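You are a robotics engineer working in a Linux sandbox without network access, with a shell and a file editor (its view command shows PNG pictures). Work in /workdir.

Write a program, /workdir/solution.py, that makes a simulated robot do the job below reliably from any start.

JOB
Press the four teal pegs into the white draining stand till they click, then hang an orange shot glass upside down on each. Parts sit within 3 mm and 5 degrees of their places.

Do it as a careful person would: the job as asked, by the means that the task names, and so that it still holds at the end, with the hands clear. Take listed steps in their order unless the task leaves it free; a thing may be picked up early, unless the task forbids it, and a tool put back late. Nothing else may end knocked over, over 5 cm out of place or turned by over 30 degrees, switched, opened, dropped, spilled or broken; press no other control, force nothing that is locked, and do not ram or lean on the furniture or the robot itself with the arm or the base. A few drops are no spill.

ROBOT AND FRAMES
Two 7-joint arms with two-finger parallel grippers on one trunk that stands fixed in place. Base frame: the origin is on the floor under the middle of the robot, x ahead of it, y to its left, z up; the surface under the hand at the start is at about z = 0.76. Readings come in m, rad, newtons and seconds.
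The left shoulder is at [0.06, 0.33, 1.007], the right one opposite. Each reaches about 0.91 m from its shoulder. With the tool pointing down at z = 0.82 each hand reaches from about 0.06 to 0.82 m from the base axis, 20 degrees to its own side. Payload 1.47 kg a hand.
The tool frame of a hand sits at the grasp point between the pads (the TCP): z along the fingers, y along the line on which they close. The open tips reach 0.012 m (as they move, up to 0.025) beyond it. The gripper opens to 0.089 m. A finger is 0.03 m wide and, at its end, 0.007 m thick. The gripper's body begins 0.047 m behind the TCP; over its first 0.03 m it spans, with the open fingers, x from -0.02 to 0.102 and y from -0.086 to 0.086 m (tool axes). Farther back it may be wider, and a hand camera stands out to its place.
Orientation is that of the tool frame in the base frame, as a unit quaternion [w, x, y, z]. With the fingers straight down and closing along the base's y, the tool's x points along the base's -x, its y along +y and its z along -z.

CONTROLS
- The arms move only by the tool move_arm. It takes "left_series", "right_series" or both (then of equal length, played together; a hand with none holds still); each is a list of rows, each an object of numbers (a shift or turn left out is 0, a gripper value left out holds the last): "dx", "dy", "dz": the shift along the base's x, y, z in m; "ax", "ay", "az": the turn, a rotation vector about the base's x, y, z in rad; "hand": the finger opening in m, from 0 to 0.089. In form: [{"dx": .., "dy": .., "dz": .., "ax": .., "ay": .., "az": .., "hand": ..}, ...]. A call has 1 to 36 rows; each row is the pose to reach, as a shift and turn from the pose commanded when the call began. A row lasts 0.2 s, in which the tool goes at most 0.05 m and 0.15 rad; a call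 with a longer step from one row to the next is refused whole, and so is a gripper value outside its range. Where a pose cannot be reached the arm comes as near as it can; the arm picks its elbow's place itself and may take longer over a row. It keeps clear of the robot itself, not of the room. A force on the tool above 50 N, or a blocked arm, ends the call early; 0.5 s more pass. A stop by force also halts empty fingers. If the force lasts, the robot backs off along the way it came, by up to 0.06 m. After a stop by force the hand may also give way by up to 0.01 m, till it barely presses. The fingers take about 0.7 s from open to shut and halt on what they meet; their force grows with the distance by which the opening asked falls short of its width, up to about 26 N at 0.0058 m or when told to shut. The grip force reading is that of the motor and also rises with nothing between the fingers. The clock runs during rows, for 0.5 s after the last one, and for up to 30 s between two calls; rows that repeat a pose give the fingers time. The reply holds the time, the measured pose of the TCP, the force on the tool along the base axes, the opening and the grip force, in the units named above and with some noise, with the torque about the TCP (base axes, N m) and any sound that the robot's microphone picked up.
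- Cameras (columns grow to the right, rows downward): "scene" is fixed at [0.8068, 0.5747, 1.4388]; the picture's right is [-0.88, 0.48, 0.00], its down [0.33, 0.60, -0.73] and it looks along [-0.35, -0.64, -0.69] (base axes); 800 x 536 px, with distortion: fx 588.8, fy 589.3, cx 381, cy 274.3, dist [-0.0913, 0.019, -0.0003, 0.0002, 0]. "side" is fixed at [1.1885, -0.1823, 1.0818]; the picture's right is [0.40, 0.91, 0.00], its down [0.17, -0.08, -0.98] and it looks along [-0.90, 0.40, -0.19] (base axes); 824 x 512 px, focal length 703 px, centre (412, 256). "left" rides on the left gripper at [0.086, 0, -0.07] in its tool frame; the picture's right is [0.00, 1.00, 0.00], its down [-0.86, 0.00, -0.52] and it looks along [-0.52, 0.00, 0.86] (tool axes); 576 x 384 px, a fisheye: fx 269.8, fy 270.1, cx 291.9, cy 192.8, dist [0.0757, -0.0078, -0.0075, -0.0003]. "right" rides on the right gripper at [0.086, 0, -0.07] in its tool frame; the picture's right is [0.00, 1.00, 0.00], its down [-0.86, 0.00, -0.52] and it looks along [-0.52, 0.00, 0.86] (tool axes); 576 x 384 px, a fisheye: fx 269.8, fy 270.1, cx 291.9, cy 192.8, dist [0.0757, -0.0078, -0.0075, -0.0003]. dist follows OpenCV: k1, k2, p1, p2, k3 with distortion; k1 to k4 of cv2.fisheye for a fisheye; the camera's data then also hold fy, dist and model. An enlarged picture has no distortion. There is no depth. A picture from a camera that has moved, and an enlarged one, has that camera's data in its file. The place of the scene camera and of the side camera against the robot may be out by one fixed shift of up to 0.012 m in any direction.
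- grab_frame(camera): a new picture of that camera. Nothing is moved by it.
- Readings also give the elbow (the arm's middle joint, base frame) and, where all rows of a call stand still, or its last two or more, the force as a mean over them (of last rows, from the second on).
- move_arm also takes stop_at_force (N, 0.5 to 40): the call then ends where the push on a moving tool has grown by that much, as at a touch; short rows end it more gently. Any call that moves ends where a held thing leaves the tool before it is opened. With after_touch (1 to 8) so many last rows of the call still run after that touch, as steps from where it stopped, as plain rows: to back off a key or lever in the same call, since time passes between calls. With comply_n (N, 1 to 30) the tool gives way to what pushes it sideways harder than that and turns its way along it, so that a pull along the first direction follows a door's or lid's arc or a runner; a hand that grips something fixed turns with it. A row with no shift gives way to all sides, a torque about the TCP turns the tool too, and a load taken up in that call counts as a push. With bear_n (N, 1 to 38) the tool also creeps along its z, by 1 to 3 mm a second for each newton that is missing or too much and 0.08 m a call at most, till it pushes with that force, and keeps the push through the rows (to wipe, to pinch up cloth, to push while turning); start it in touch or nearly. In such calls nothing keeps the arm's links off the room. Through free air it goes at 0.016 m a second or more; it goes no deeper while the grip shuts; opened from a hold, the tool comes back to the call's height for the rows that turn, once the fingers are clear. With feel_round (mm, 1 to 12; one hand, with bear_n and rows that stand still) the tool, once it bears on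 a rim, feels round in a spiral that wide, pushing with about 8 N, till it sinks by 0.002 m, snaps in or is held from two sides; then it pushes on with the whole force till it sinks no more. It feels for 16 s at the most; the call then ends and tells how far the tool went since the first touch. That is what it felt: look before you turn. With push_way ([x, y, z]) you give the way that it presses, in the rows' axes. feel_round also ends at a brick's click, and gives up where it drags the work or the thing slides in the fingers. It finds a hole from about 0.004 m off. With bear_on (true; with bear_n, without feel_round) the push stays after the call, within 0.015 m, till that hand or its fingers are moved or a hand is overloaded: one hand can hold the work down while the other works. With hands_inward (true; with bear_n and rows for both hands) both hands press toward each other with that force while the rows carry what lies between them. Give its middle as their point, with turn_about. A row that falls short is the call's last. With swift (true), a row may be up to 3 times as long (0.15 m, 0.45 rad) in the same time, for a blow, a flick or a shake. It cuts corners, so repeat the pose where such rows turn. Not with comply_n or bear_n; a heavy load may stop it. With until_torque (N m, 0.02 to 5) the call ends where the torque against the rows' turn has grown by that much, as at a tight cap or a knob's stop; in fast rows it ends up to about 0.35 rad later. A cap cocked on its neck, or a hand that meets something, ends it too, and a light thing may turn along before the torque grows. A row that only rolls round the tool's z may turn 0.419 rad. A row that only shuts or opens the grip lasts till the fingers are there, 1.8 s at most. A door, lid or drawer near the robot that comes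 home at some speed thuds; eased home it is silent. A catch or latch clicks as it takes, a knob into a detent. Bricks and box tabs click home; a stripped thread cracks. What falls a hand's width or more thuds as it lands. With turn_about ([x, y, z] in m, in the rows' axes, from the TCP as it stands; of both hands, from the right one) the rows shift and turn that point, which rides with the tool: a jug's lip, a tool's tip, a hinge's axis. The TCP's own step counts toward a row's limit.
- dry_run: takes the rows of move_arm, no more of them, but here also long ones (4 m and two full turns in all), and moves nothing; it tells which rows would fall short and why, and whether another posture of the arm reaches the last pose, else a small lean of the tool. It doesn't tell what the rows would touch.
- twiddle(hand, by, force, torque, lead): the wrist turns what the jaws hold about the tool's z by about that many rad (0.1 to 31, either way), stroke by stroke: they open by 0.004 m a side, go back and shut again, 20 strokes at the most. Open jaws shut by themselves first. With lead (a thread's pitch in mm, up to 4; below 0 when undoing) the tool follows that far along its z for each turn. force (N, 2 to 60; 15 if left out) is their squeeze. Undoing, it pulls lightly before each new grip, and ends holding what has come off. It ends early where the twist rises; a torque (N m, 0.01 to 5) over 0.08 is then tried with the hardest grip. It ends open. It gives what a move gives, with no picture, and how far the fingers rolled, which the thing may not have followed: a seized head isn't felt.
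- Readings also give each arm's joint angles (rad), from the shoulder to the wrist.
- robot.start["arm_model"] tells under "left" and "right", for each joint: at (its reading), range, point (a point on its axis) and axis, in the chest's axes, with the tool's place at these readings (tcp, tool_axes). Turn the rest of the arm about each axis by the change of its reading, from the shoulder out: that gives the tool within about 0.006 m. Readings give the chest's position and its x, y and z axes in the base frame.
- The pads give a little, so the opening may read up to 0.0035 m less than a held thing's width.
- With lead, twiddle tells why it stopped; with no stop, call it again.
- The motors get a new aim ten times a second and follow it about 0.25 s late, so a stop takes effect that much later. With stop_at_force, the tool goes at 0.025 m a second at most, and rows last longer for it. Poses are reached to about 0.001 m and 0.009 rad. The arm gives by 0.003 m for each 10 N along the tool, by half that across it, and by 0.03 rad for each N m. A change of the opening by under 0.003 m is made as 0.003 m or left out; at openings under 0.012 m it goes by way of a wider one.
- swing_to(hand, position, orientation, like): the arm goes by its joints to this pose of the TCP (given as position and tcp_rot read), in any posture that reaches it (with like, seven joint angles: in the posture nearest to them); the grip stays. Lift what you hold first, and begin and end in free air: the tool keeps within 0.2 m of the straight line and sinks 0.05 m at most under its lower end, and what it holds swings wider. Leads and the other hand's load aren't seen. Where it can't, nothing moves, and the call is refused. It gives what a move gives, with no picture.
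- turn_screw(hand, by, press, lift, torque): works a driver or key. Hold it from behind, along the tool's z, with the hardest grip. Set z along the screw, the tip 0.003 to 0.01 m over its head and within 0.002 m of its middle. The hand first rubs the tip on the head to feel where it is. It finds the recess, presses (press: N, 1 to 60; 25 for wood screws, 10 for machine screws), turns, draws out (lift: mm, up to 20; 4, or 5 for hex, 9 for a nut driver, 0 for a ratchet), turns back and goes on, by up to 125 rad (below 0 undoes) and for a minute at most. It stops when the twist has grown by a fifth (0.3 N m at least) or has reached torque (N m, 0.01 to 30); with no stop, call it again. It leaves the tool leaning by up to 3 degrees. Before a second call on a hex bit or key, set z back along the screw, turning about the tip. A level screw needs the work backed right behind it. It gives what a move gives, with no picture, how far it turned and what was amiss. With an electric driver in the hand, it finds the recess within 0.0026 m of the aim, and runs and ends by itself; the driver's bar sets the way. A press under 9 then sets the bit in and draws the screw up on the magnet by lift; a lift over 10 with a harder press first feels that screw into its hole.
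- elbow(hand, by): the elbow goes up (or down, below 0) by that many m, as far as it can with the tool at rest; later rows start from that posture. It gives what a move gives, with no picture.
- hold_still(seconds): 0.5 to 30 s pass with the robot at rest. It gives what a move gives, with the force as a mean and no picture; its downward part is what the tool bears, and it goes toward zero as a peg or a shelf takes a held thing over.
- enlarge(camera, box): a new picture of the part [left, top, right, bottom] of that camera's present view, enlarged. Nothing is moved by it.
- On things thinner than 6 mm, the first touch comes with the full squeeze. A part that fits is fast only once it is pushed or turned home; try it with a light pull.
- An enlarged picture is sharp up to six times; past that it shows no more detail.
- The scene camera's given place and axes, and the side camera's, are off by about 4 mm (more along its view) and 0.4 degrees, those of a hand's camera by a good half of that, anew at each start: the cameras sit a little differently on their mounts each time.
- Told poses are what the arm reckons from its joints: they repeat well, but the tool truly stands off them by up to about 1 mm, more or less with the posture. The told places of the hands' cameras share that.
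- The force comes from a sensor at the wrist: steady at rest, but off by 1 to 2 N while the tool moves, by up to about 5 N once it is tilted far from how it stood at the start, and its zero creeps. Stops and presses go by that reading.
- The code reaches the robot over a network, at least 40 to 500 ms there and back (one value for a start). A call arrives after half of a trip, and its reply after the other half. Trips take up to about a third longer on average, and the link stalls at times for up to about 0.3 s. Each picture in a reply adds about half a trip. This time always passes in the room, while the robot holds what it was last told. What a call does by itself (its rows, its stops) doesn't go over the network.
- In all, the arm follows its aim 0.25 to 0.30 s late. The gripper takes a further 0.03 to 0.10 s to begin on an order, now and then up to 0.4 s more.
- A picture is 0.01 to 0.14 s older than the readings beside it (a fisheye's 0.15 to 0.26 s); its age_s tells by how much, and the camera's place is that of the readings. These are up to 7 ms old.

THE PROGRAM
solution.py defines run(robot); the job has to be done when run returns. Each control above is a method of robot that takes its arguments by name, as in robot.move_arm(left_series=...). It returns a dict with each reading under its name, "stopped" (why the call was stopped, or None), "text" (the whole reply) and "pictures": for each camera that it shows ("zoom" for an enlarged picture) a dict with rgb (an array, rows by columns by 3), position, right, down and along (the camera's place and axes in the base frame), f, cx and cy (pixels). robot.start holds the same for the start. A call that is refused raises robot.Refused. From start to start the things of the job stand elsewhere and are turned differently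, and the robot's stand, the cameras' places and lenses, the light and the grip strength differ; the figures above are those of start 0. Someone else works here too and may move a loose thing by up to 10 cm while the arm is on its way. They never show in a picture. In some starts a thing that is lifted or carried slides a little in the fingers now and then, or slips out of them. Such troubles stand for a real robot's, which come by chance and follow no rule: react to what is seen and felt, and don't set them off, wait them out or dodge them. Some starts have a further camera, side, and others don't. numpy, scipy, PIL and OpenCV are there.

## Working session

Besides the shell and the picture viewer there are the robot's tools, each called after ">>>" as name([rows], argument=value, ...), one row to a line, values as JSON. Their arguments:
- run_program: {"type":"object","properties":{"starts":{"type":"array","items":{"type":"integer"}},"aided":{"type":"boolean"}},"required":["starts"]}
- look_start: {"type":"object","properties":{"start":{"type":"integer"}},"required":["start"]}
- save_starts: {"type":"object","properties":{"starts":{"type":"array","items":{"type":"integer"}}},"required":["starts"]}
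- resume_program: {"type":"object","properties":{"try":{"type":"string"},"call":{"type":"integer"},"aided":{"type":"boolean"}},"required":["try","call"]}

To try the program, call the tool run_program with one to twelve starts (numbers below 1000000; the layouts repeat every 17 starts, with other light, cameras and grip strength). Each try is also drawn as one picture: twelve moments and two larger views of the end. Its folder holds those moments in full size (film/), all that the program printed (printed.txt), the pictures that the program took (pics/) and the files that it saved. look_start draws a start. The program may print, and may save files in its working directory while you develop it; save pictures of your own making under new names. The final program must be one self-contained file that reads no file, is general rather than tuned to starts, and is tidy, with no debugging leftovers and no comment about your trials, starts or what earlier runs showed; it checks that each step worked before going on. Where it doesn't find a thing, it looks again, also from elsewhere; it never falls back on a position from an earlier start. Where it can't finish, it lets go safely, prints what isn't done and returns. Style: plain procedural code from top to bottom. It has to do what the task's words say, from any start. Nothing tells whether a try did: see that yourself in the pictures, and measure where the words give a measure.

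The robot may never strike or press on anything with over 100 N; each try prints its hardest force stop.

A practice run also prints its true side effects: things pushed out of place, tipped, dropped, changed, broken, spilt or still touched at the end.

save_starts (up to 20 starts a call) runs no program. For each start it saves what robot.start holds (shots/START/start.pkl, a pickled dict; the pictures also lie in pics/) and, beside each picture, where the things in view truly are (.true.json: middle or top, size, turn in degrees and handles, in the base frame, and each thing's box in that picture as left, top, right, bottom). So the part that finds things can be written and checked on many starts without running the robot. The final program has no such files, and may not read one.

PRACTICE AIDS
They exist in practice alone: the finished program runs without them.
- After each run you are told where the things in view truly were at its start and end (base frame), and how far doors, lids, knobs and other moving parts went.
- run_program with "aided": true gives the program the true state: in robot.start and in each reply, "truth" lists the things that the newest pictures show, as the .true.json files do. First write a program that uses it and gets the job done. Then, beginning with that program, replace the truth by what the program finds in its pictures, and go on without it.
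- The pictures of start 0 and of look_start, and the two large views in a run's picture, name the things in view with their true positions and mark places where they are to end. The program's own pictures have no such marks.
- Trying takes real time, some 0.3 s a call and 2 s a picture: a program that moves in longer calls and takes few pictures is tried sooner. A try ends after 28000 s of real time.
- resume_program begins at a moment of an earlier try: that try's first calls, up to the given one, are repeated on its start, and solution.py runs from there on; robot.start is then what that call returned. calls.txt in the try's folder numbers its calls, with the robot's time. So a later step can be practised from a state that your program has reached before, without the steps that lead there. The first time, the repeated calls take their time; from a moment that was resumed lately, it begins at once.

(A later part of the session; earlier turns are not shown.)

View /workdir/view/sc0.png

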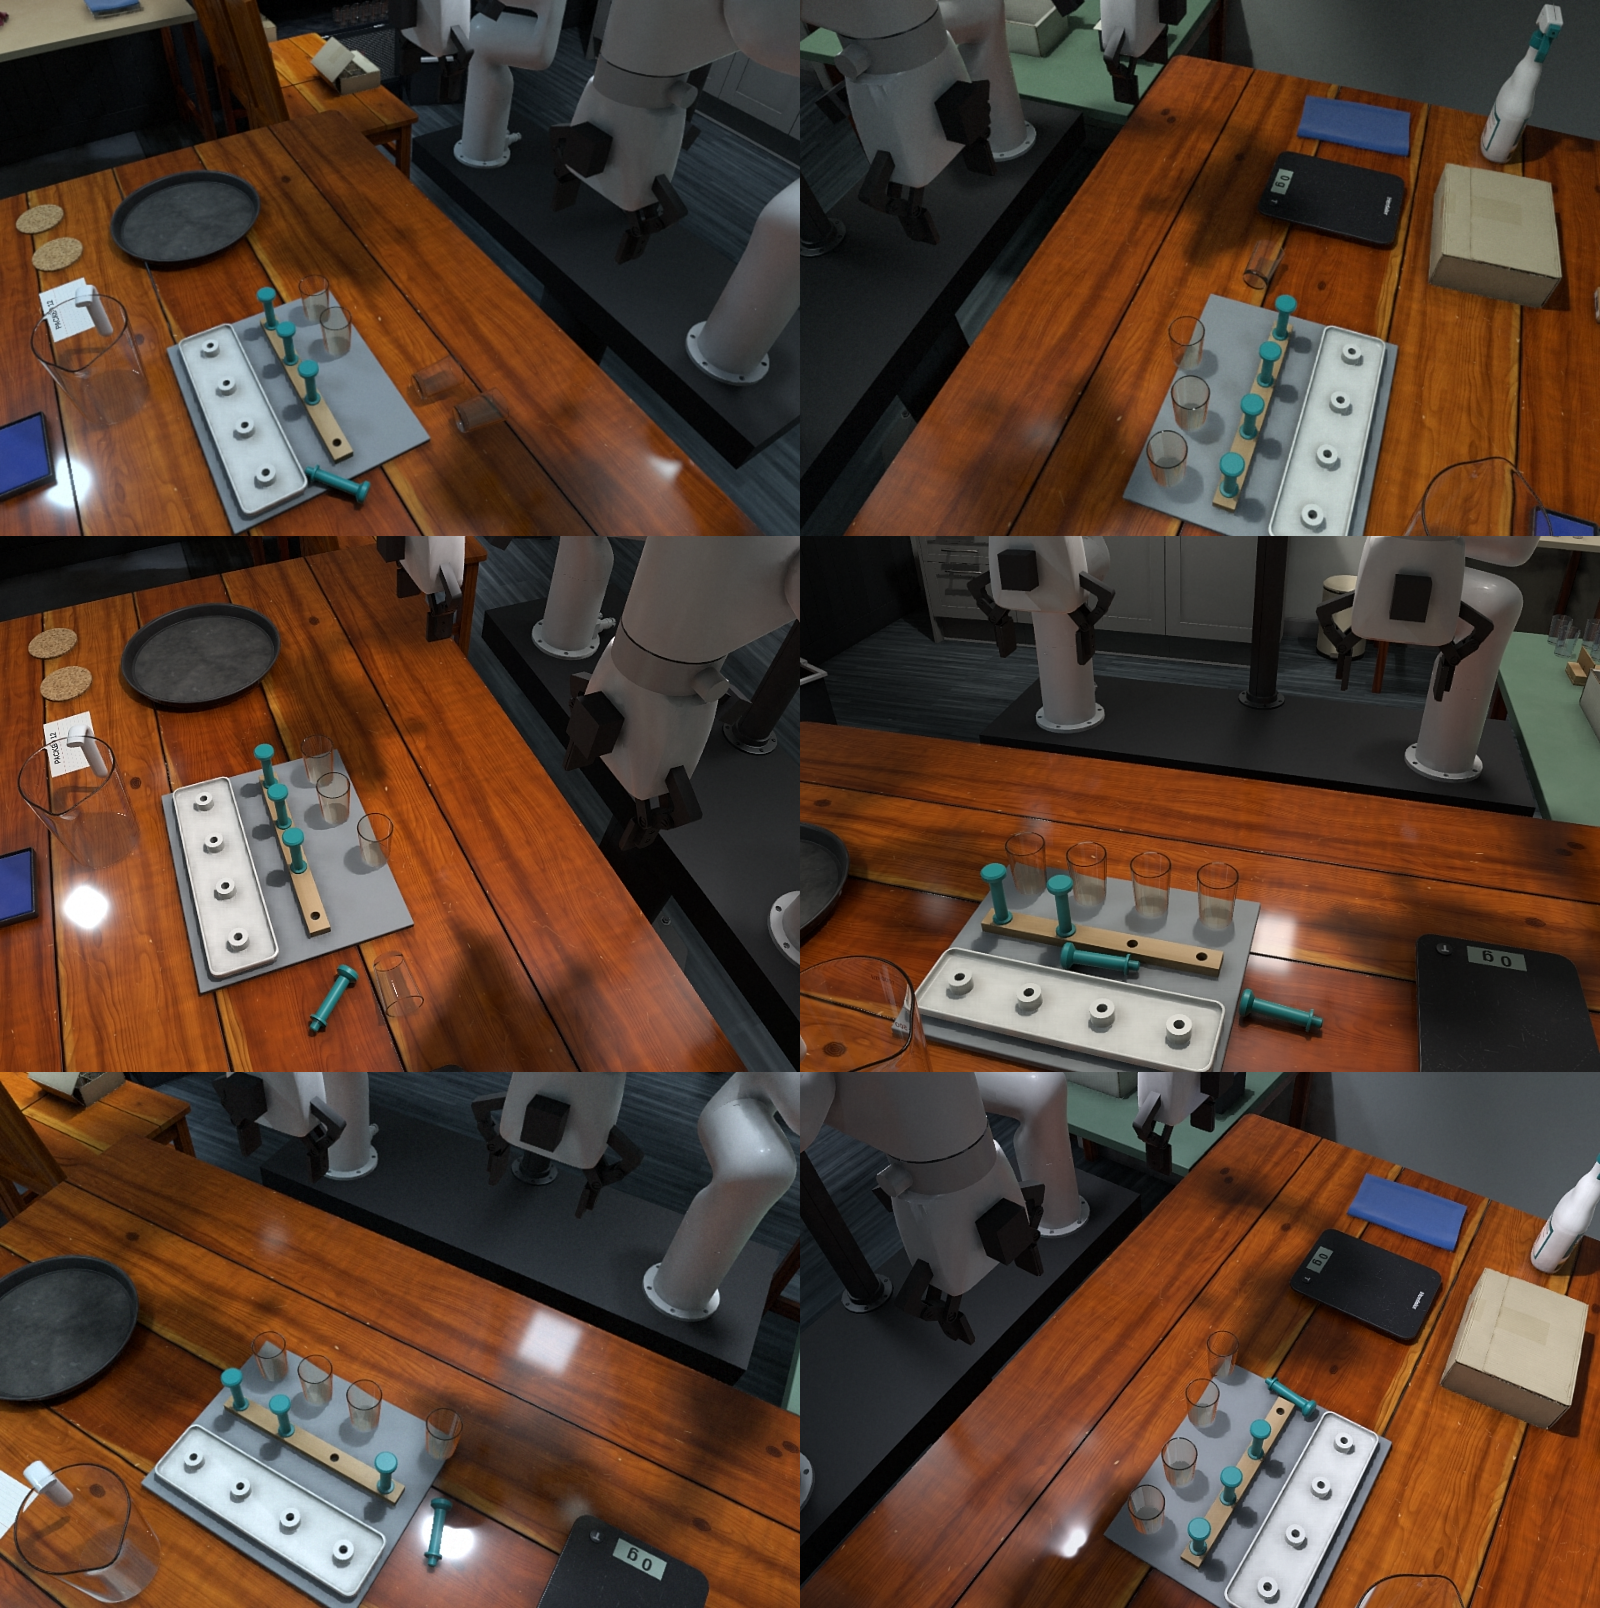

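View /workdir/view/sc1.png

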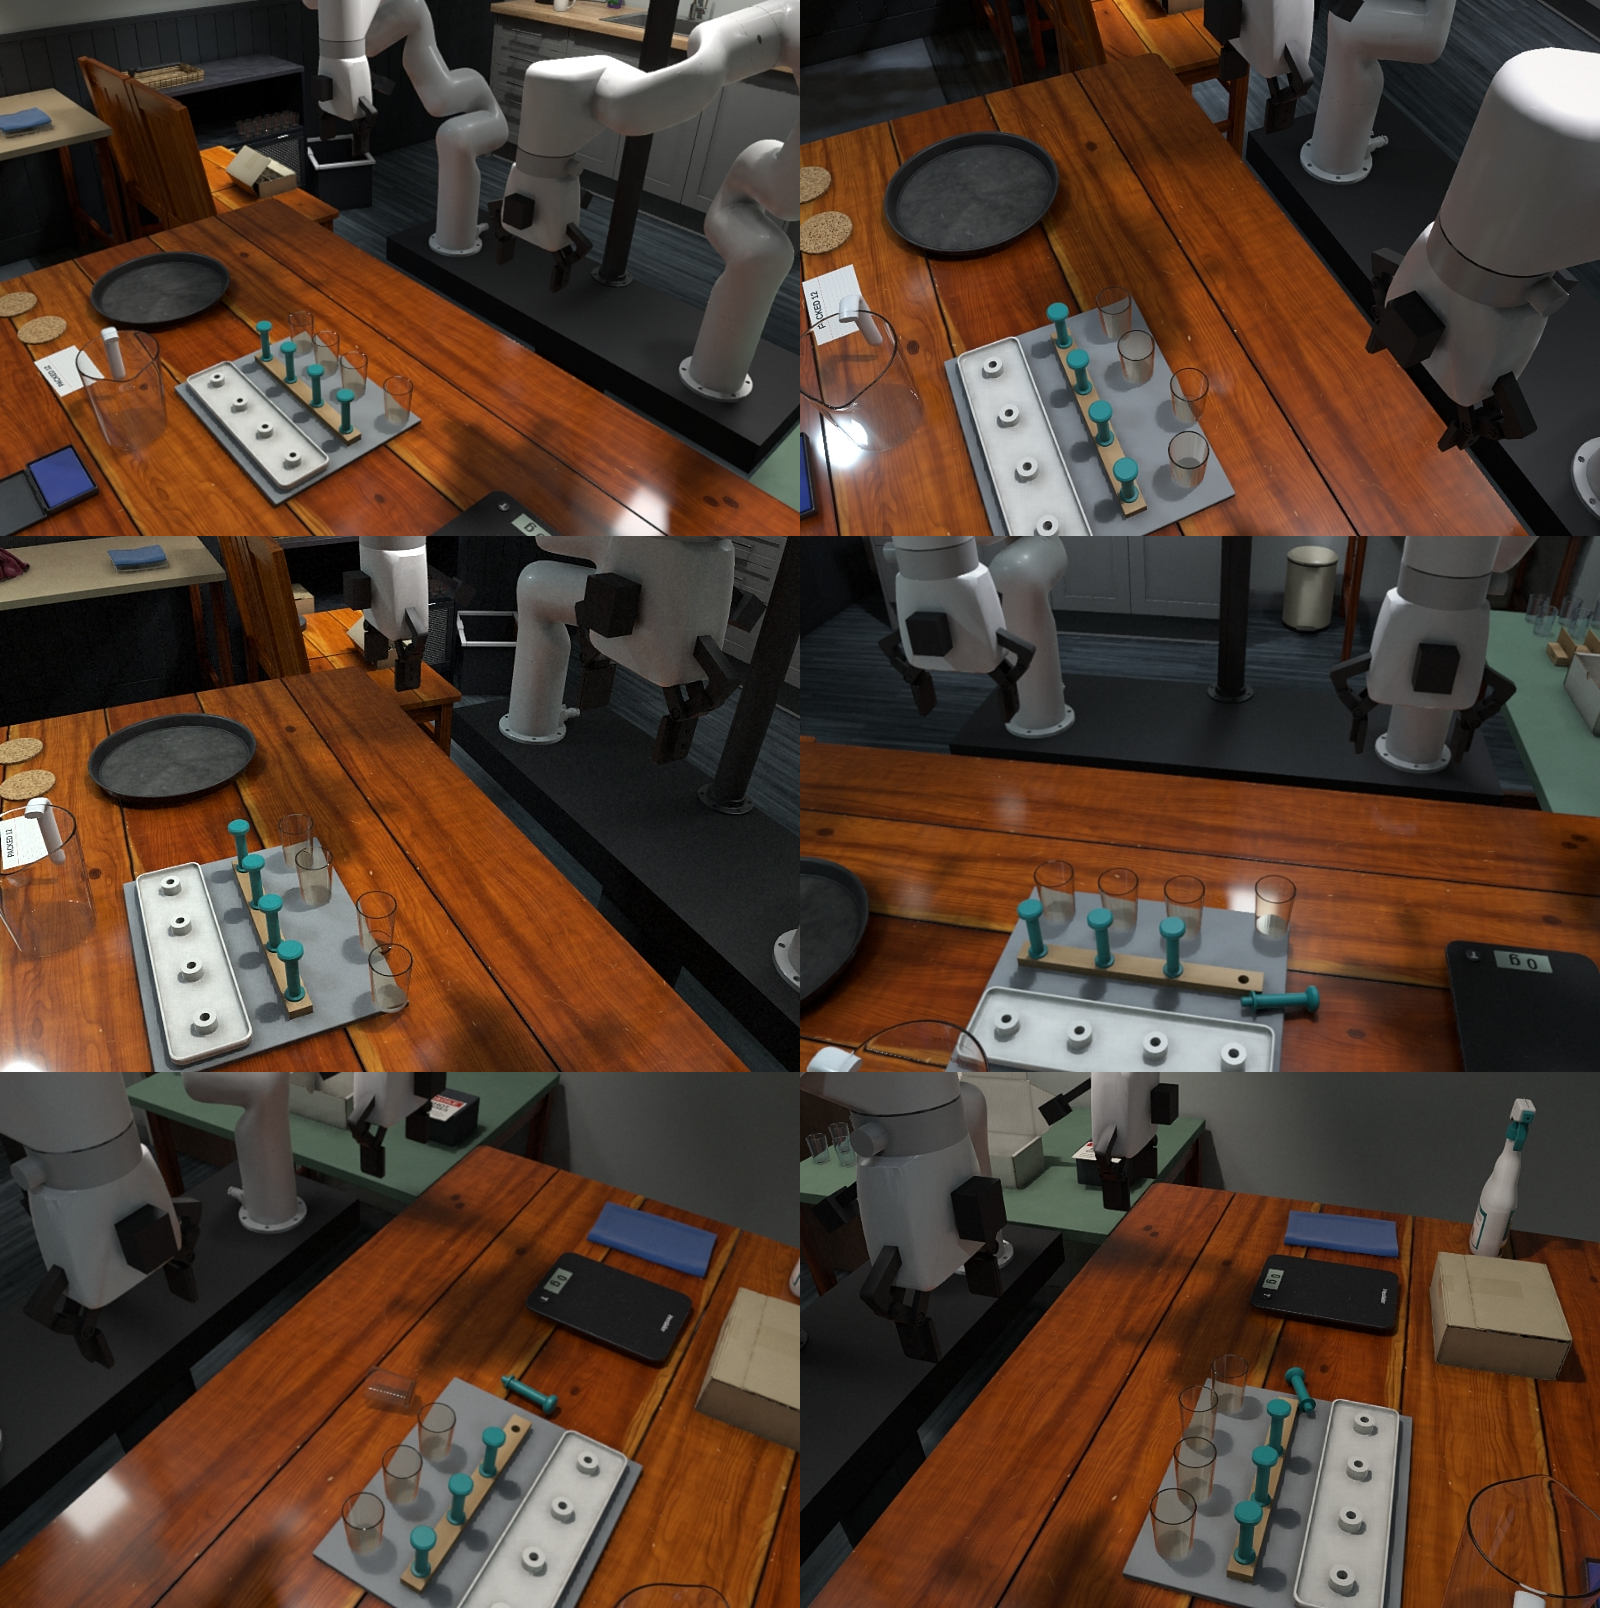

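View /workdir/view/sc2.png

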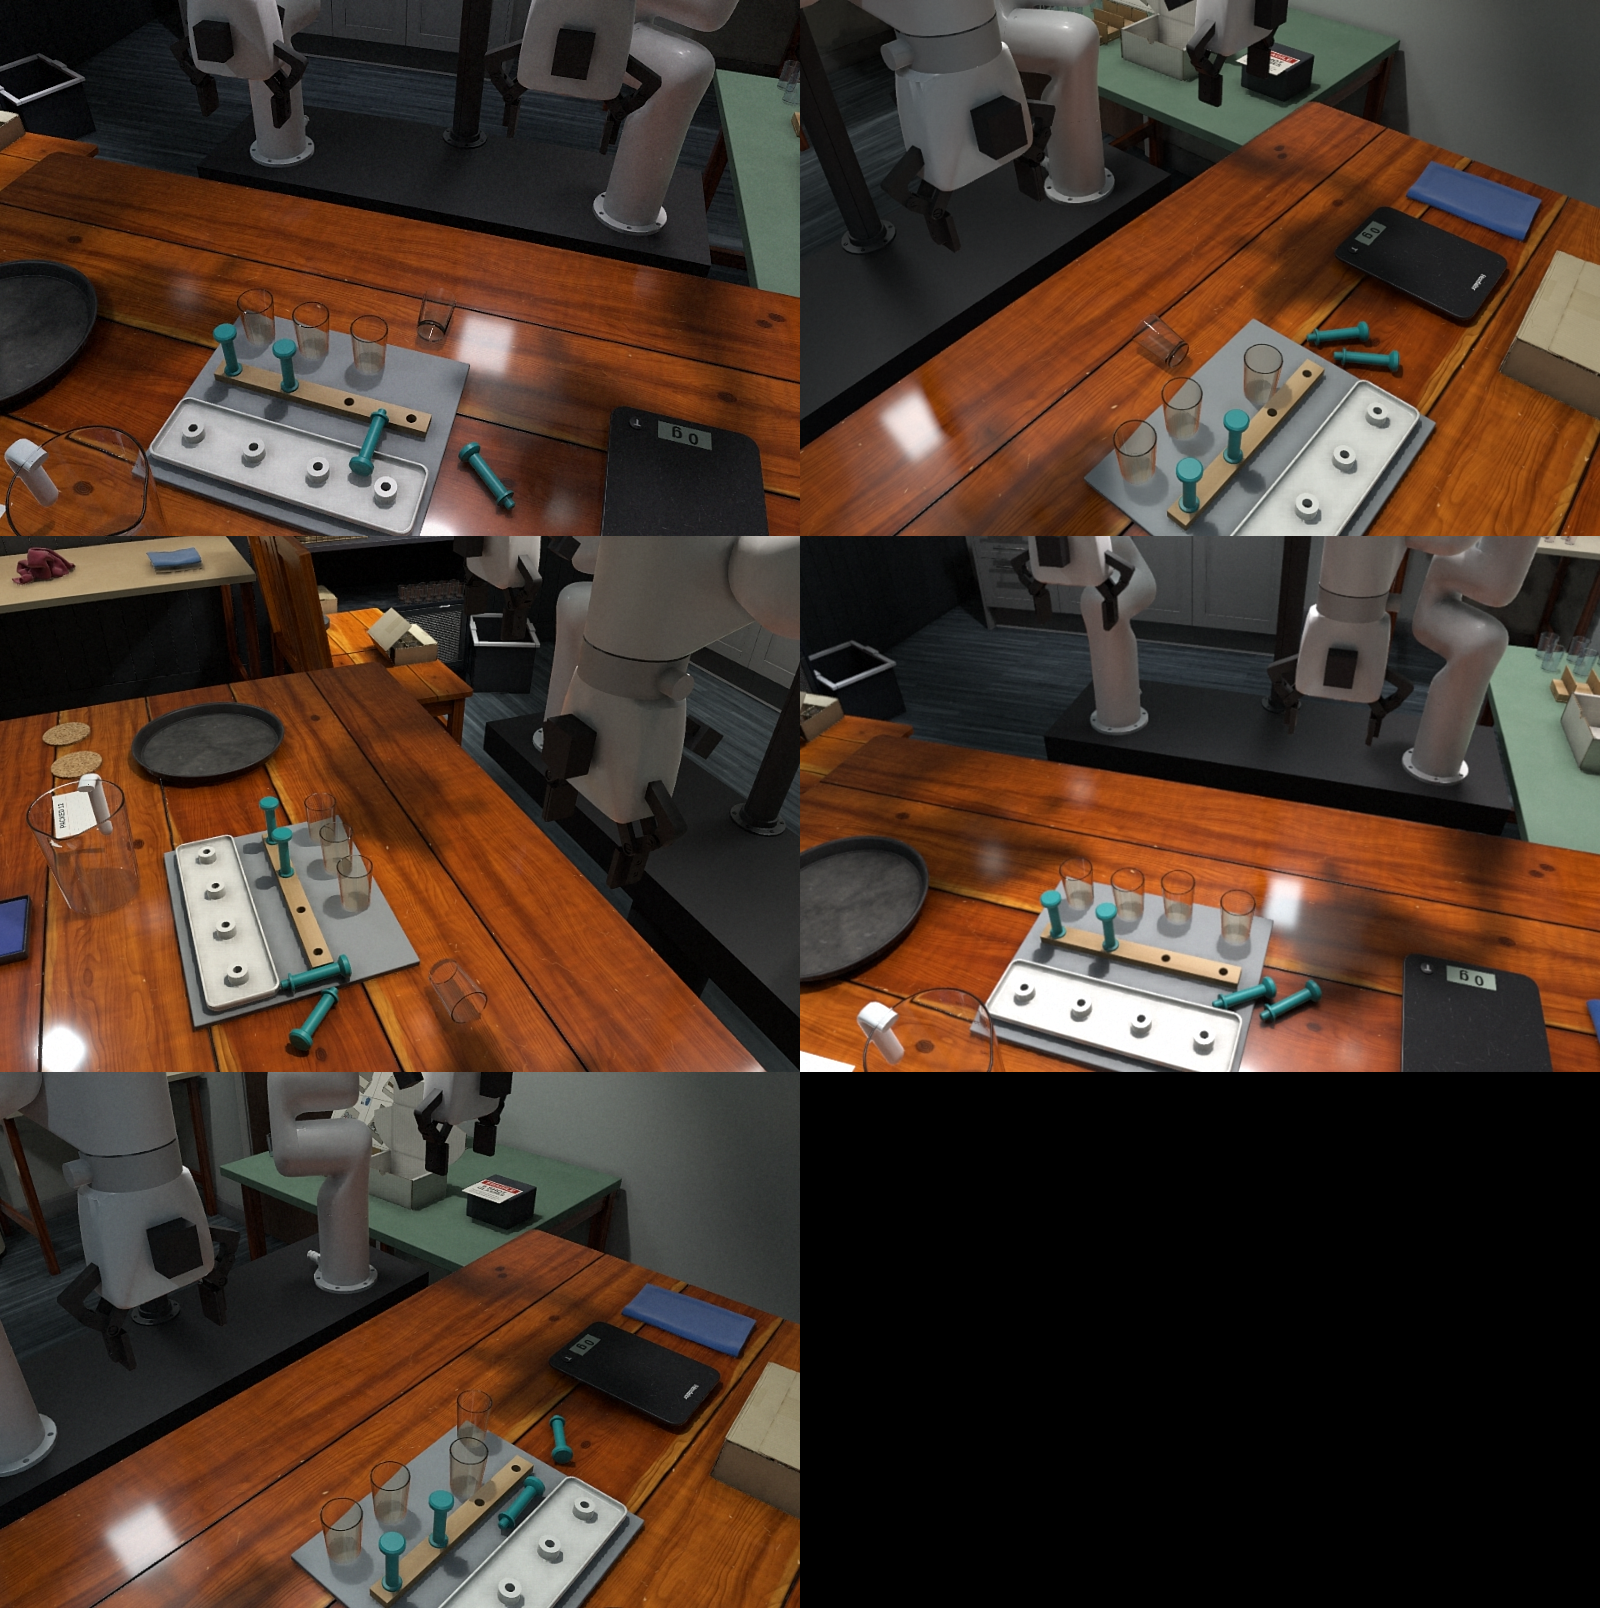

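>>> look_start(start=9)

```text
time_s: 0.0
left_position: [0.4801, 0.2336, 1.0073]
left_tcp_rot: [0.001, 0.001, 1.0, 0.001]
left_force: [0.0, 0.0, 0.0]
left_torque: [0.0, 0.0, 0.0]
left_width: 0.0888
left_grasp_force: 0.1
left_joint angles: [1.595, -0.485, -1.162, 2.068, -0.461, 1.307, -2.536]
left_elbow: [0.1111, 0.4472, 1.2759]
right_position: [0.4798, -0.2339, 1.0076]
right_tcp_rot: [0.0, 0.0, 1.0, 0.0]
right_force: [0.0, 0.0, 0.0]
right_torque: [0.0, 0.0, 0.0]
right_width: 0.0888
right_grasp_force: 0.2
right_joint angles: [1.546, -0.44, -1.14, 2.072, -0.415, 1.29, -2.574]
right_elbow: [0.1051, -0.4361, 1.281]
chest position: [0.0001, 0.0, 1.0069]
chest axes: [[1.0, 0.0, 0.0], [0.0, 1.0, 0.0], [0.0, 0.0, 1.0]]
pictures: runs/002_start9/pics/000_scene.png, runs/002_start9/pics/000_right.png, runs/002_start9/pics/000_left.png, runs/002_start9/pics/000_side.png
```

```bash
cd /workdir; cat > dev/base.py <<'E'
import numpy as np, cv2, pickle, time
from scipy.spatial.transform import Rotation as Rot
np.set_printoptions(precision=4, suppress=True, linewidth=170)
UP=np.array([0,0,1.])
def unit(v):
    v=np.asarray(v,float); return v/np.linalg.norm(v)
def rotm(v): return Rot.from_rotvec(v).as_matrix()
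def rotv(M): return Rot.from_matrix(M).as_rotvec()
def q2m(q): return Rot.from_quat([q[1],q[2],q[3],q[0]]).as_matrix()
def m2q(M):
    x,y,z,w=Rot.from_matrix(M).as_quat(); return [float(w),float(x),float(y),float(z)]
def tool(yaw,tilt):
    """camera on top / far side; tool leans by tilt toward yaw (deg)"""
    return rotm([0,0,np.radians(yaw)])@rotm([0,-np.radians(tilt),0])@np.diag([1.,-1,-1])
def project(pic,P):
    P=np.asarray(P,float)-np.asarray(pic['position'])
    x,y,z=P@np.asarray(pic['right']),P@np.asarray(pic['down']),P@np.asarray(pic['along'])
    m=pic.get('model'); d=pic.get('dist')
    if m=='fisheye':
        r=np.hypot(x,y)+1e-12; t=np.arctan2(r,z); t2=t*t
        s=t*(1+t2*(d[0]+t2*(d[1]+t2*(d[2]+t2*d[3]))))/r; u,v=x*s,y*s
    else:
        u,v=x/z,y/z
        if m=='radial':
            r2=u*u+v*v; k=1+r2*(d[0]+r2*(d[1]+r2*d[4]))
            u,v=u*k+2*d[2]*u*v+d[3]*(r2+2*u*u), v*k+d[2]*(r2+2*v*v)+2*d[3]*u*v
    return np.stack([pic['cx']+pic['f']*u,pic['cy']+pic.get('fy',pic['f'])*v],-1)
S={}
LOG=[]
def note(r,tag=''):
    S['r']=r; LOG.append((tag,r)); return r
def pose(h): return np.array(S['r'][h+'_position']),q2m(S['r'][h+'_tcp_rot'])
def rows_to(h,p,R,step=0.04,turn=0.13,n=None,hand=None):
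    p0,R0=pose(h); d=np.asarray(p)-p0; w=rotv(R@R0.T)
    n=n or max(1,int(np.ceil(max(np.linalg.norm(d)/step,np.linalg.norm(w)/turn))))
    rows=[dict(zip(('dx','dy','dz','ax','ay','az'),map(float,np.r_[d,w]*(i+1)/n))) for i in range(n)]
    if hand is not None:
        for x in rows: x['hand']=hand
    return rows
def go(robot,h,p,R=None,step=0.04,turn=0.13,hand=None,**k):
    if R is None: R=pose(h)[1]
    r=note(robot.move_arm(**{h+'_series':rows_to(h,p,R,step,turn,hand=hand)},**k),'go')
    p1,R1=pose(h)
    print('go',h,np.asarray(p),'err',(p1-p)*1000,np.degrees(rotv(R1@R.T)),'F',r[h+'_force'],r['stopped'],list(r.get('pictures',{})),'t',r['time_s'],r[h+'_joint angles'])
    return r
def swing(robot,h,p,R,like=None):
    k={} if like is None else {'like':[float(x) for x in like]}
    r=note(robot.swing_to(hand=h,position=[float(x) for x in p],orientation=m2q(R),**k),'swing')
    p1,R1=pose(h)
    print('swing',h,np.asarray(p),'err',(p1-p)*1000,np.degrees(rotv(R1@R.T)),r['stopped'],'t',r['time_s'],r[h+'_joint angles'])
    return r
def grip(robot,h,w):
    r=note(robot.move_arm(**{h+'_series':[{'hand':w}]}),'grip')
    print('grip',h,w,r[h+'_width'],r[h+'_grasp_force']); return r
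PICS={}
def frame(robot,c,name=None):
    r=robot.grab_frame(camera=c); p=r['pictures'][c]; p['truth']=r.get('truth'); p['state']={k:v for k,v in S['r'].items() if k not in('pictures','text')}
    PICS[name or f'f{len(PICS)}']=p; return p
def zoom(robot,c,pic,P,half,name=None):
    u,v=project(pic,P); H,W=pic['rgb'].shape[:2]
    box=[int(max(0,u-half*1.5)),int(max(0,v-half)),int(min(W,u+half*1.5)),int(min(H,v+half))]
    r=robot.enlarge(camera=c,box=box); p=r['pictures']['zoom']; p['truth']=r.get('truth'); p['box']=box; p['state']={k:v for k,v in S['r'].items() if k not in('pictures','text')}
    name=name or f'z{len(PICS)}'; PICS[name]=p; print(name,box,p['rgb'].shape,p['f'],p['cx'],p['cy']); return p
def dump():
    pickle.dump(PICS,open('pics.pkl','wb'))
E
cat > dev/e1.py <<'E'
def run(robot):
    note(robot.start)
    sc=robot.start['pictures']['scene']; sd=robot.start['pictures']['side']
    print(robot.start['truth'])
    r=robot.grab_frame(camera='left'); print({k:v for k,v in r.items() if k!='pictures'})
    zoom(robot,'scene',sc,[0.49,0.2,0.78],60,'lying_sc')
    zoom(robot,'scene',sc,[0.64,0.0,0.80],60,'stand_sc')
    zoom(robot,'side',sd,[0.64,0.04,0.81],45,'stand_sd')
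    t=time.time()
    r=go(robot,'right',[0.40,-0.25,1.0]); print(r['text'], time.time()-t)
    r=swing(robot,'left',[0.55,0.2,1.0],tool(0,20)); print(r['text'])
    p=frame(robot,'left','l1')
    zoom(robot,'left',p,[0.49,0.2,0.78],70,'lying_l1')
    zoom(robot,'left',p,[0.692,0.24,0.777],40,'peg_l1')
    go(robot,'left',[0.62,0.1,0.98],tool(0,35))
    p=frame(robot,'left','l2')
    zoom(robot,'left',p,[0.765,0.1,0.789],70,'stand_l2')
    # side view of the hand
    go(robot,'left',[0.62,0.1,0.92],tool(66,0))
    p=frame(robot,'side','s1')
    zoom(robot,'side',p,[0.62,0.1,1.03],150,'hand_side')
    grip(robot,'left',0.014)
    zoom(robot,'side',p,[0.62,0.1,1.03],150,'hand_side_shut')
    go(robot,'left',[0.62,0.1,0.92],tool(-24,0))
    zoom(robot,'side',p,[0.62,0.1,1.03],150,'hand_front_shut')
    grip(robot,'left',0.045)
    zoom(robot,'side',p,[0.62,0.1,1.03],150,'hand_front_45')
    grip(robot,'left',0.089)
    zoom(robot,'side',p,[0.62,0.1,1.03],150,'hand_front')
    dump()
E
cat dev/base.py dev/e1.py > solution.py
```

```text
(no output)
```

>>> run_program(starts=[0], aided=true)

```text
start 0: the program ran to its end; ended at 21 s after 23 calls; force stops 0; side effects: none; picture: runs/003_start0/film.png
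truly, at the start (base frame, m): orange shot glass middle [0.482, 0.243, 0.781], turned 80.0 degrees; orange shot glass middle [0.503, 0.169, 0.781], turned -94.0 degrees; orange shot glass middle [0.595, 0.042, 0.801], turned -90.0 degrees; orange shot glass middle [0.595, -0.034, 0.801], turned -90.0 degrees; teal peg middle [0.692, 0.24, 0.777], turned 41.0 degrees; teal peg middle [0.669, 0.118, 0.811], turned -90.0 degrees; teal peg middle [0.669, 0.042, 0.811], turned -90.0 degrees; teal peg middle [0.669, -0.034, 0.811], turned -90.0 degrees; kitchen scale tare button middle [0.594, 0.445, 0.779], slid to -0.0 (shut 0.0, open 0.002)
truly, at the end (base frame, m): orange shot glass middle [0.482, 0.243, 0.781], turned 80.0 degrees; orange shot glass middle [0.503, 0.169, 0.781], turned -94.0 degrees; orange shot glass middle [0.595, 0.042, 0.801], turned -90.0 degrees; orange shot glass middle [0.595, -0.034, 0.801], turned -90.0 degrees; teal peg middle [0.692, 0.24, 0.777], turned 41.0 degrees; teal peg middle [0.669, 0.118, 0.811], turned -90.0 degrees; teal peg middle [0.669, 0.042, 0.811], turned -90.0 degrees; teal peg middle [0.669, -0.034, 0.811], turned -90.0 degrees; grey work board middle [0.69, 0.08, 0.771], turned -90.0 degrees; white draining stand middle [0.765, 0.08, 0.779], turned -90.0 degrees; measuring jug middle [0.91, -0.05, 0.832], turned -100.0 degrees; kitchen scale tare button middle [0.594, 0.445, 0.779], slid to -0.0 (shut 0.0, open 0.002); round tray middle [0.71, -0.38, 0.772], turned -90.0 degrees; kitchen scale middle [0.68, 0.5, 0.769], turned -90.0 degrees
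truly, parts that move: kitchen scale tare button slides from 0 (shut) to 2 (open) mm: -0 at the start, -0 to -0 on the way, -0 at the end
1
left_joint angles: [1.428, -0.843, -0.775, 2.162, -0.553, 1.642, -2.335]
left_elbow: [0.069, 0.5271, 1.2301]
right_position: [0.3996, -0.2498, 0.9997]
right_tcp_rot: [0.0, 0.001, 1.0, 0.002]
right_force: [0.1, -0.3, -0.1]
right_torque: [0.04, 0.02, 0.0]
right_width: 0.0889
right_grasp_force: 0.0
right_joint angles: [0.494, -0.445, -0.227, 2.363, -0.099, 1.213, -2.817]
right_elbow: [-0.005, -0.3779, 1.2938]
right joints allow a turn about the tool's z of: [6.283, -1.396]
chest position: [0.0, 0.0002, 1.0071]
chest axes: [[1.0, 0.0, 0.0], [0.0, 1.0, 0.0], [0.0, 0.0, 1.0]] 1.0566039085388184
swing left [0.55 0.2  1.  ] err [-0.3  0.2  0. ] [ 0.1327 -0.0359 -0.0929] None t 6.8 [-0.047, -0.131, 0.328, 2.196, -0.084, 0.735, 0.335]
time_s: 6.8
left_position: [0.5497, 0.2002, 1.0]
left_tcp_rot: [-0.001, 0.985, -0.001, 0.174]
left_force: [0.1, -0.5, 0.6]
left_torque: [0.07, 0.03, 0.04]
left_width: 0.0889
left_grasp_force: 0.1
left_joint angles: [-0.047, -0.131, 0.328, 2.196, -0.084, 0.735, 0.335]
left_elbow: [0.0721, 0.3139, 1.304]
right_position: [0.3996, -0.2494, 0.9998]
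right_tcp_rot: [0.0, 0.001, 1.0, 0.001]
right_force: [0.0, -0.1, 0.2]
right_torque: [0.02, 0.0, 0.0]
right_width: 0.0889
right_grasp_force: 0.0
right_joint angles: [0.494, -0.443, -0.225, 2.361, -0.101, 1.215, -2.813]
right_elbow: [-0.005, -0.3779, 1.2938]
chest position: [0.0, 0.0002, 1.0071]
chest axes: [[1.0, 0.0, 0.0], [0.0, 1.0, 0.0], [0.0, 0.0, 1.0]]
lying_l1 [186, 165, 396, 305] (576, 576, 3) 676.9 290.4 170.5
peg_l1 [197, 27, 317, 107] (576, 576, 3) 1129.9 458.8 873.0
go left [0.62 0.1  0.98] err [ 0.4 -0.3 -0.5] [-0.2874  0.3398  0.1496] F [-0.2, -0.8, 0.2] None [] t 9.0 [0.044, 0.154, 0.394, 2.04, -0.661, 0.48, 0.941]
stand_l2 [184, 39, 394, 179] (576, 576, 3) 646.2 296.6 515.6
go left [0.62 0.1  0.92] err [-0.3 -0.6  1. ] [ 0.2833 -0.2259 -0.2404] F [0.0, 0.0, 0.1] None [] t 12.2 [0.106, 0.522, 0.37, 1.501, -0.206, 1.154, 1.663]
hand_side [218, 31, 668, 331] (512, 824, 3) 1200.4 359.1 384.0
grip left 0.014 0.014 0.1
hand_side_shut [218, 31, 668, 331] (512, 824, 3) 1200.4 359.1 384.0
go left [0.62 0.1  0.92] err [0.  0.2 0.2] [ 0.2241 -0.0476 -0.2375] F [0.1, 0.0, 0.1] None [] t 17.7 [-0.087, 0.581, 0.635, 1.494, -0.363, 1.185, 0.182]
hand_front_shut [218, 31, 668, 331] (512, 824, 3) 1200.4 359.1 384.0
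grip left 0.045 0.0446 0.0
hand_front_45 [218, 31, 668, 331] (512, 824, 3) 1200.4 359.1 384.0
grip left 0.089 0.0886 0.1
hand_front [218, 31, 668, 331] (512, 824, 3) 1200.4 359.1 384.0
```

```bash
cd /workdir; ls runs/003_start0 runs/003_start0/pics; head -c 3000 runs/003_start0/printed.txt; cat > dev/mont.py <<'E'
import pickle,sys,cv2,numpy as np
def mont(ims,out,cols=2,names=None,scale=1):
    ims=[cv2.resize(i,None,fx=scale,fy=scale,interpolation=cv2.INTER_AREA if scale<1 else cv2.INTER_CUBIC) if scale!=1 else i for i in ims]
    ims=[np.dstack([i]*3) if i.ndim==2 else i for i in ims]
    H=max(i.shape[0] for i in ims);W=max(i.shape[1] for i in ims)
    rows=(len(ims)+cols-1)//cols
    M=np.zeros((H*rows,W*cols,3),np.uint8)
    for k,i in enumerate(ims):
        y,x=k//cols*H,k%cols*W
        M[y:y+i.shape[0],x:x+i.shape[1]]=i
        if names: cv2.putText(M,str(names[k]),(x+4,y+14),0,0.5,(255,255,0),1)
    cv2.imwrite(out,M[...,::-1])
if __name__=='__main__':
    P=pickle.load(open(sys.argv[1]+'/pics.pkl','rb'))
    names=sys.argv[4:] or list(P)
    mont([P[n]['rgb'] for n in names],'view/m.png',int(sys.argv[2]),names,float(sys.argv[3]))
E
python3 dev/mont.py runs/003_start0 2 1 lying_sc stand_sc stand_sd l1 lying_l1 peg_l1
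```

```text
runs/003_start0:
calls.txt
film
film.png
pics
pics.pkl
printed.txt
solution.py

runs/003_start0/pics:
000_left.json
000_left.png
000_right.json
000_right.png
000_scene.json
000_scene.png
000_side.json
000_side.png
001_left.json
001_left.png
002_zoom.json
002_zoom.png
003_zoom.json
003_zoom.png
004_zoom.json
004_zoom.png
008_left.json
008_left.png
009_zoom.json
009_zoom.png
010_zoom.json
010_zoom.png
012_left.json
012_left.png
013_zoom.json
013_zoom.png
016_side.json
016_side.png
017_zoom.json
017_zoom.png
019_zoom.json
019_zoom.png
022_zoom.json
022_zoom.png
024_zoom.json
024_zoom.png
026_zoom.json
026_zoom.png
[{'name': 'orange shot glass', 'centre': [0.482, 0.243, 0.781], 'size': [0.046, 0.046, 0.064], 'yaw': 80.0, 'tilt': 87, 'foot_top_z': [0.746, 0.815]}, {'name': 'orange shot glass', 'centre': [0.503, 0.169, 0.781], 'size': [0.046, 0.046, 0.064], 'yaw': -94.0, 'tilt': 86, 'foot_top_z': [0.75, 0.812]}, {'name': 'orange shot glass', 'centre': [0.595, 0.042, 0.801], 'size': [0.046, 0.046, 0.064], 'yaw': -90.0, 'tilt': 0, 'foot_top_z': [0.769, 0.833]}, {'name': 'orange shot glass', 'centre': [0.595, -0.034, 0.801], 'size': [0.046, 0.046, 0.064], 'yaw': -90.0, 'tilt': 0, 'foot_top_z': [0.769, 0.833]}, {'name': 'teal peg', 'centre': [0.692, 0.24, 0.777], 'size': [0.027, 0.027, 0.081], 'yaw': 41.0, 'tilt': 96, 'foot_top_z': [0.758, 0.796]}, {'name': 'teal peg', 'centre': [0.669, 0.118, 0.811], 'size': [0.027, 0.027, 0.081], 'yaw': -90.0, 'tilt': 0, 'foot_top_z': [0.771, 0.852]}, {'name': 'teal peg', 'centre': [0.669, 0.042, 0.811], 'size': [0.027, 0.027, 0.081], 'yaw': -90.0, 'tilt': 0, 'foot_top_z': [0.771, 0.852]}, {'name': 'teal peg', 'centre': [0.669, -0.034, 0.811], 'size': [0.027, 0.027, 0.081], 'yaw': -90.0, 'tilt': 0, 'foot_top_z': [0.771, 0.852]}, {'name':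 'kitchen scale tare button', 'centre': [0.594, 0.445, 0.779], 'handles': [[0.594, 0.445, 0.781]], 'moves': 'slides', 'axis': [0.0, 0.0, -1.0], 'now': -0.0, 'shut_open': [0.0, 0.002]}]
{'stopped': None, 'text': 'taken', 'taken': '', 'truth': [{'name': 'orange shot glass', 'centre': [0.482, 0.243, 0.781], 'size': [0.046, 0.046, 0.064], 'yaw': 80.0, 'tilt': 87, 'foot_top_z': [0.746, 0.815]}, {'name': 'orange shot glass', 'centre': [0.503, 0.169, 0.781], 'size': [0.046, 0.046, 0.064], 'yaw': -94.0, 'tilt': 86, 'foot_top_z': [0.75, 0.812]}, {'name': 'orange shot glass', 'centre': [0.595, 0.042, 0.801], 'size': [0.046, 0.046, 0.064], 'yaw': -90.0, 'tilt': 0, 'foot_top_z': [0.769, 0.833]}, {'name': 'orange shot glass', 'centre': [0.595, -0.034, 0.801], 'size': [0.046, 0.046, 0.064], 'yaw': -90.0, 'tilt': 0, 'foot_top_z': [0.769, 0.833]}, {'name': 'teal peg', 'centre': [0.692, 0.24, 0.777], 'size': [0.027, 0.027, 0.081], 'yaw': 41.0, 'tilt': 96, 'foot_top_z': [0.758, 0.796]}, {'name': 'teal peg', 'centre': [0.669, 0.118, 0.811], 'size': [0.027, 0.027, 0.081], 'yaw': -90.0, 'tilt': 0, 'foot_top_z': [0.771, 0.852]}, {'name': 'teal peg', 'centre': [0.669, 0.042, 0.811], 'size': [0.027, 0.027, 0.081], 'yaw': -90.0, 'tilt': 0, 'foot_top_z': [0.771, 0.852]}, {'name': 'teal peg', 'centre': [0.669, -0.034, 0.811], 'size': [0.027, 0.027, 0.081], 'yaw': -90.0, 'tilt': 0, 'foot_top_z': [0.771, 0.852]}, {'name': 'kitchen scale tare button', 'centre': [0.594, 0.445, 0.779], 'handles': [[0.594, 0.445, 0.781]], 'moves': 'slides', 'axis': [0.0, 0.0, -1.0], 'now': -0.0, 'shut_open': [0.0, 0.002]}]}
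lying_sc [361, 323, 541, 443] (538, 800, 3) 2581.7 88.1 -212.8
stand_sc [201, 257, 381, 377] (538, 800, 3) 2586.8 799.9 78.9
stand_sd [323, 385, 458, 475] (512, 824, 3) 4001.3 534.3 -733.9
go right [ 0.4  -0.25  1.  ] err [-
```

View /workdir/view/m.png

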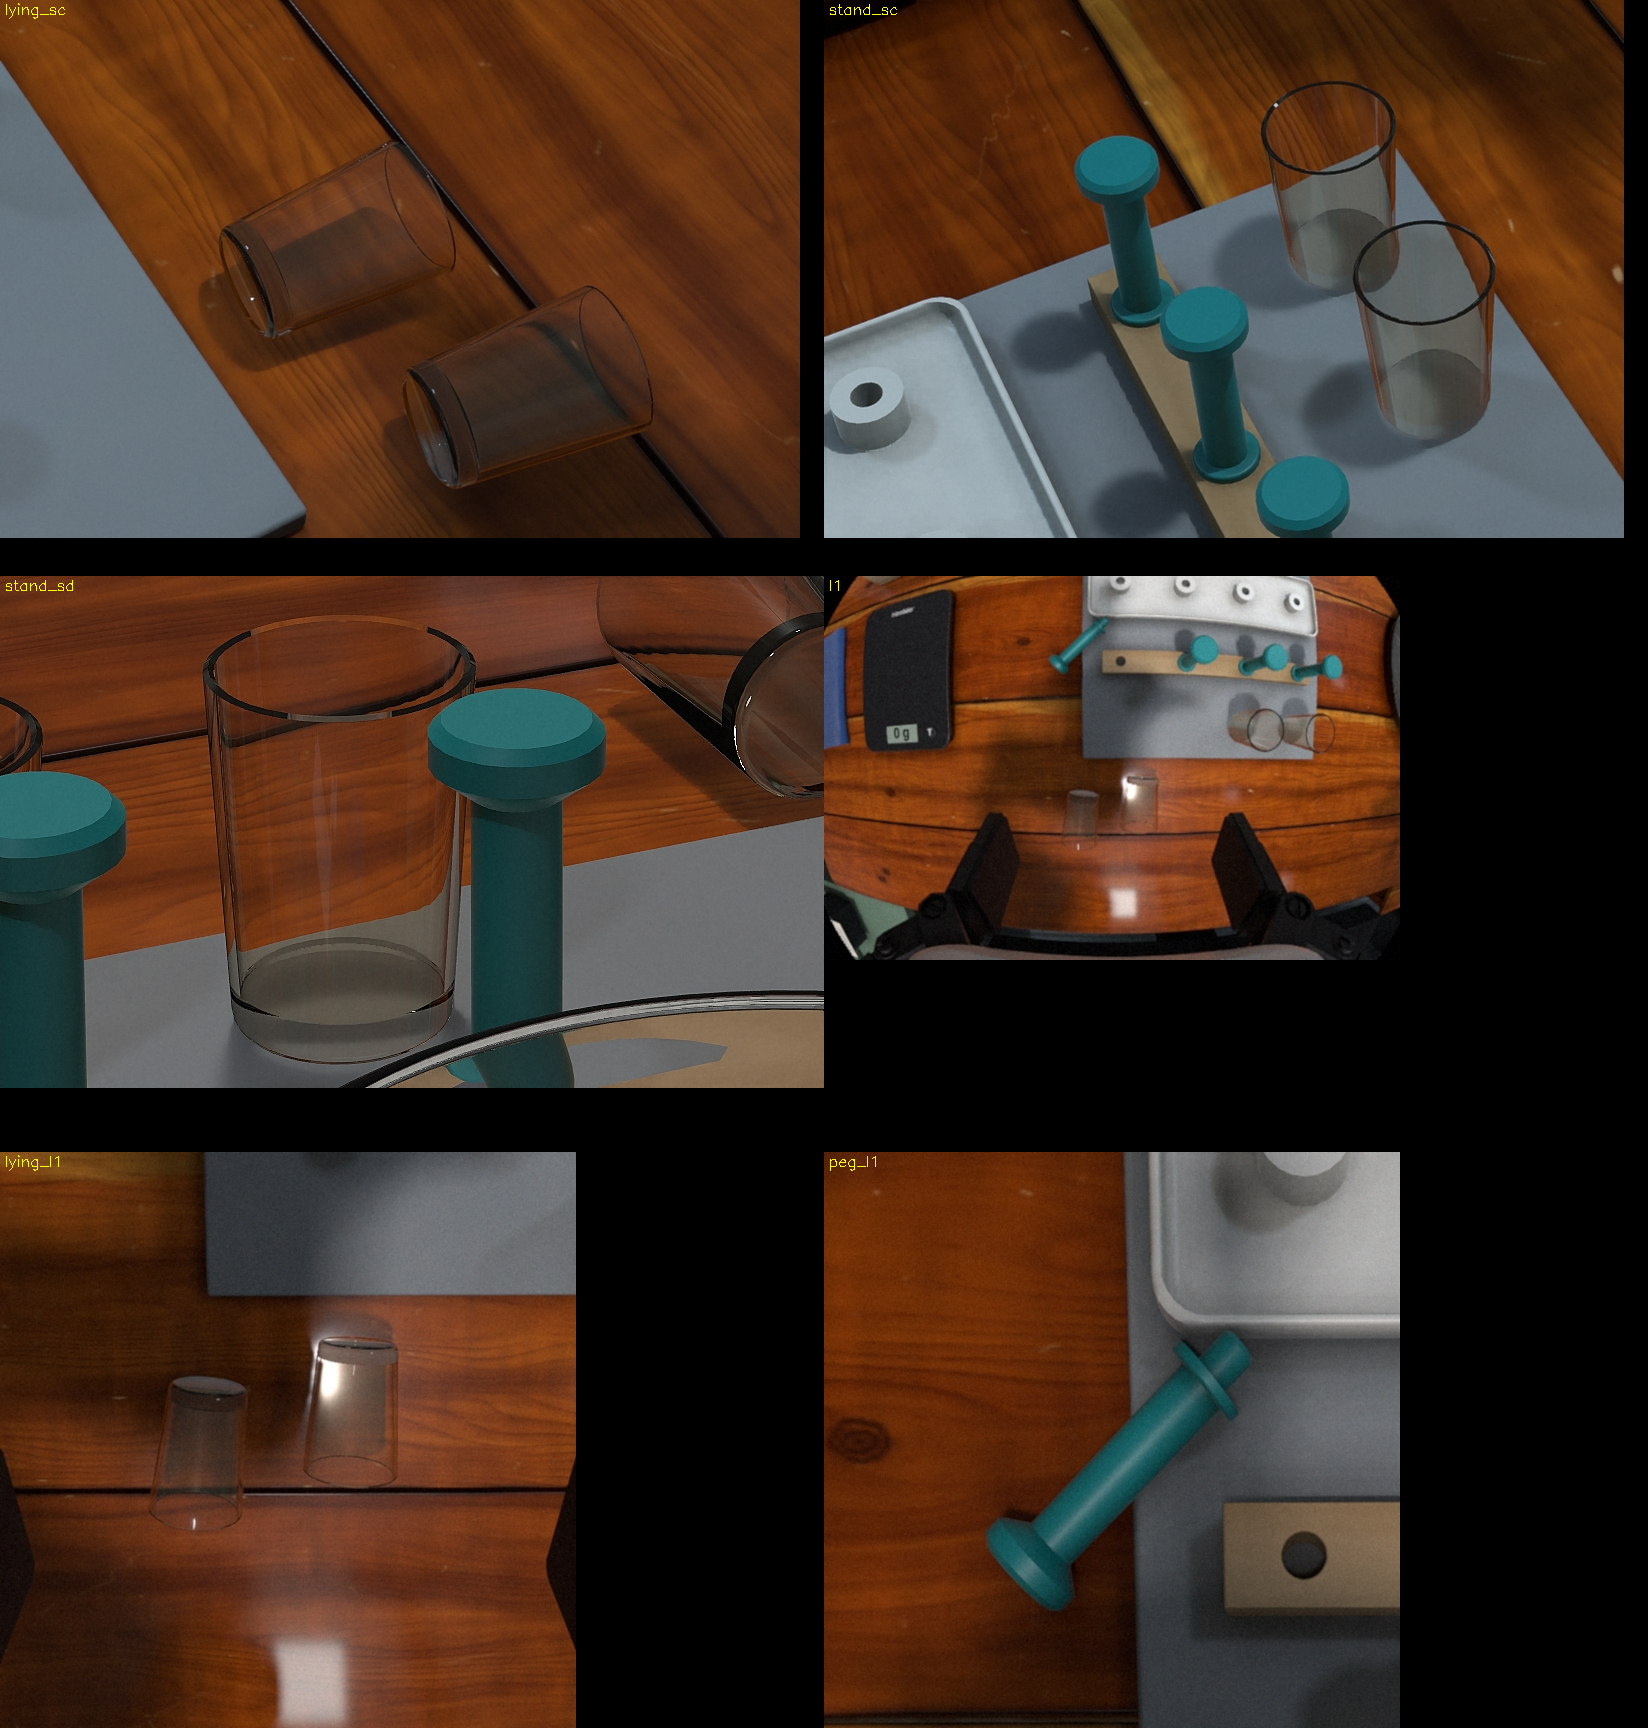

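```bash
cd /workdir; python3 dev/mont.py runs/003_start0 2 1 hand_side hand_side_shut hand_front_shut hand_front l2 stand_l2; cat runs/003_start0/calls.txt | cut -c1-150
```

```text
1 0.2 s grab_frame
2 0.4 s enlarge
3 0.7 s enlarge
4 0.9 s enlarge
5 2.9 s move_arm
6 6.8 s swing_to
7 7.0 s grab_frame
8 7.2 s enlarge
9 7.4 s enlarge
10 9.0 s move_arm
11 9.2 s grab_frame
12 9.4 s enlarge
13 12.2 s move_arm
14 12.3 s grab_frame
15 12.6 s enlarge
16 14.2 s move_arm
17 14.3 s enlarge
18 17.7 s move_arm
19 17.9 s enlarge
20 19.0 s move_arm
21 19.2 s enlarge
22 20.6 s move_arm
23 20.8 s enlarge
```

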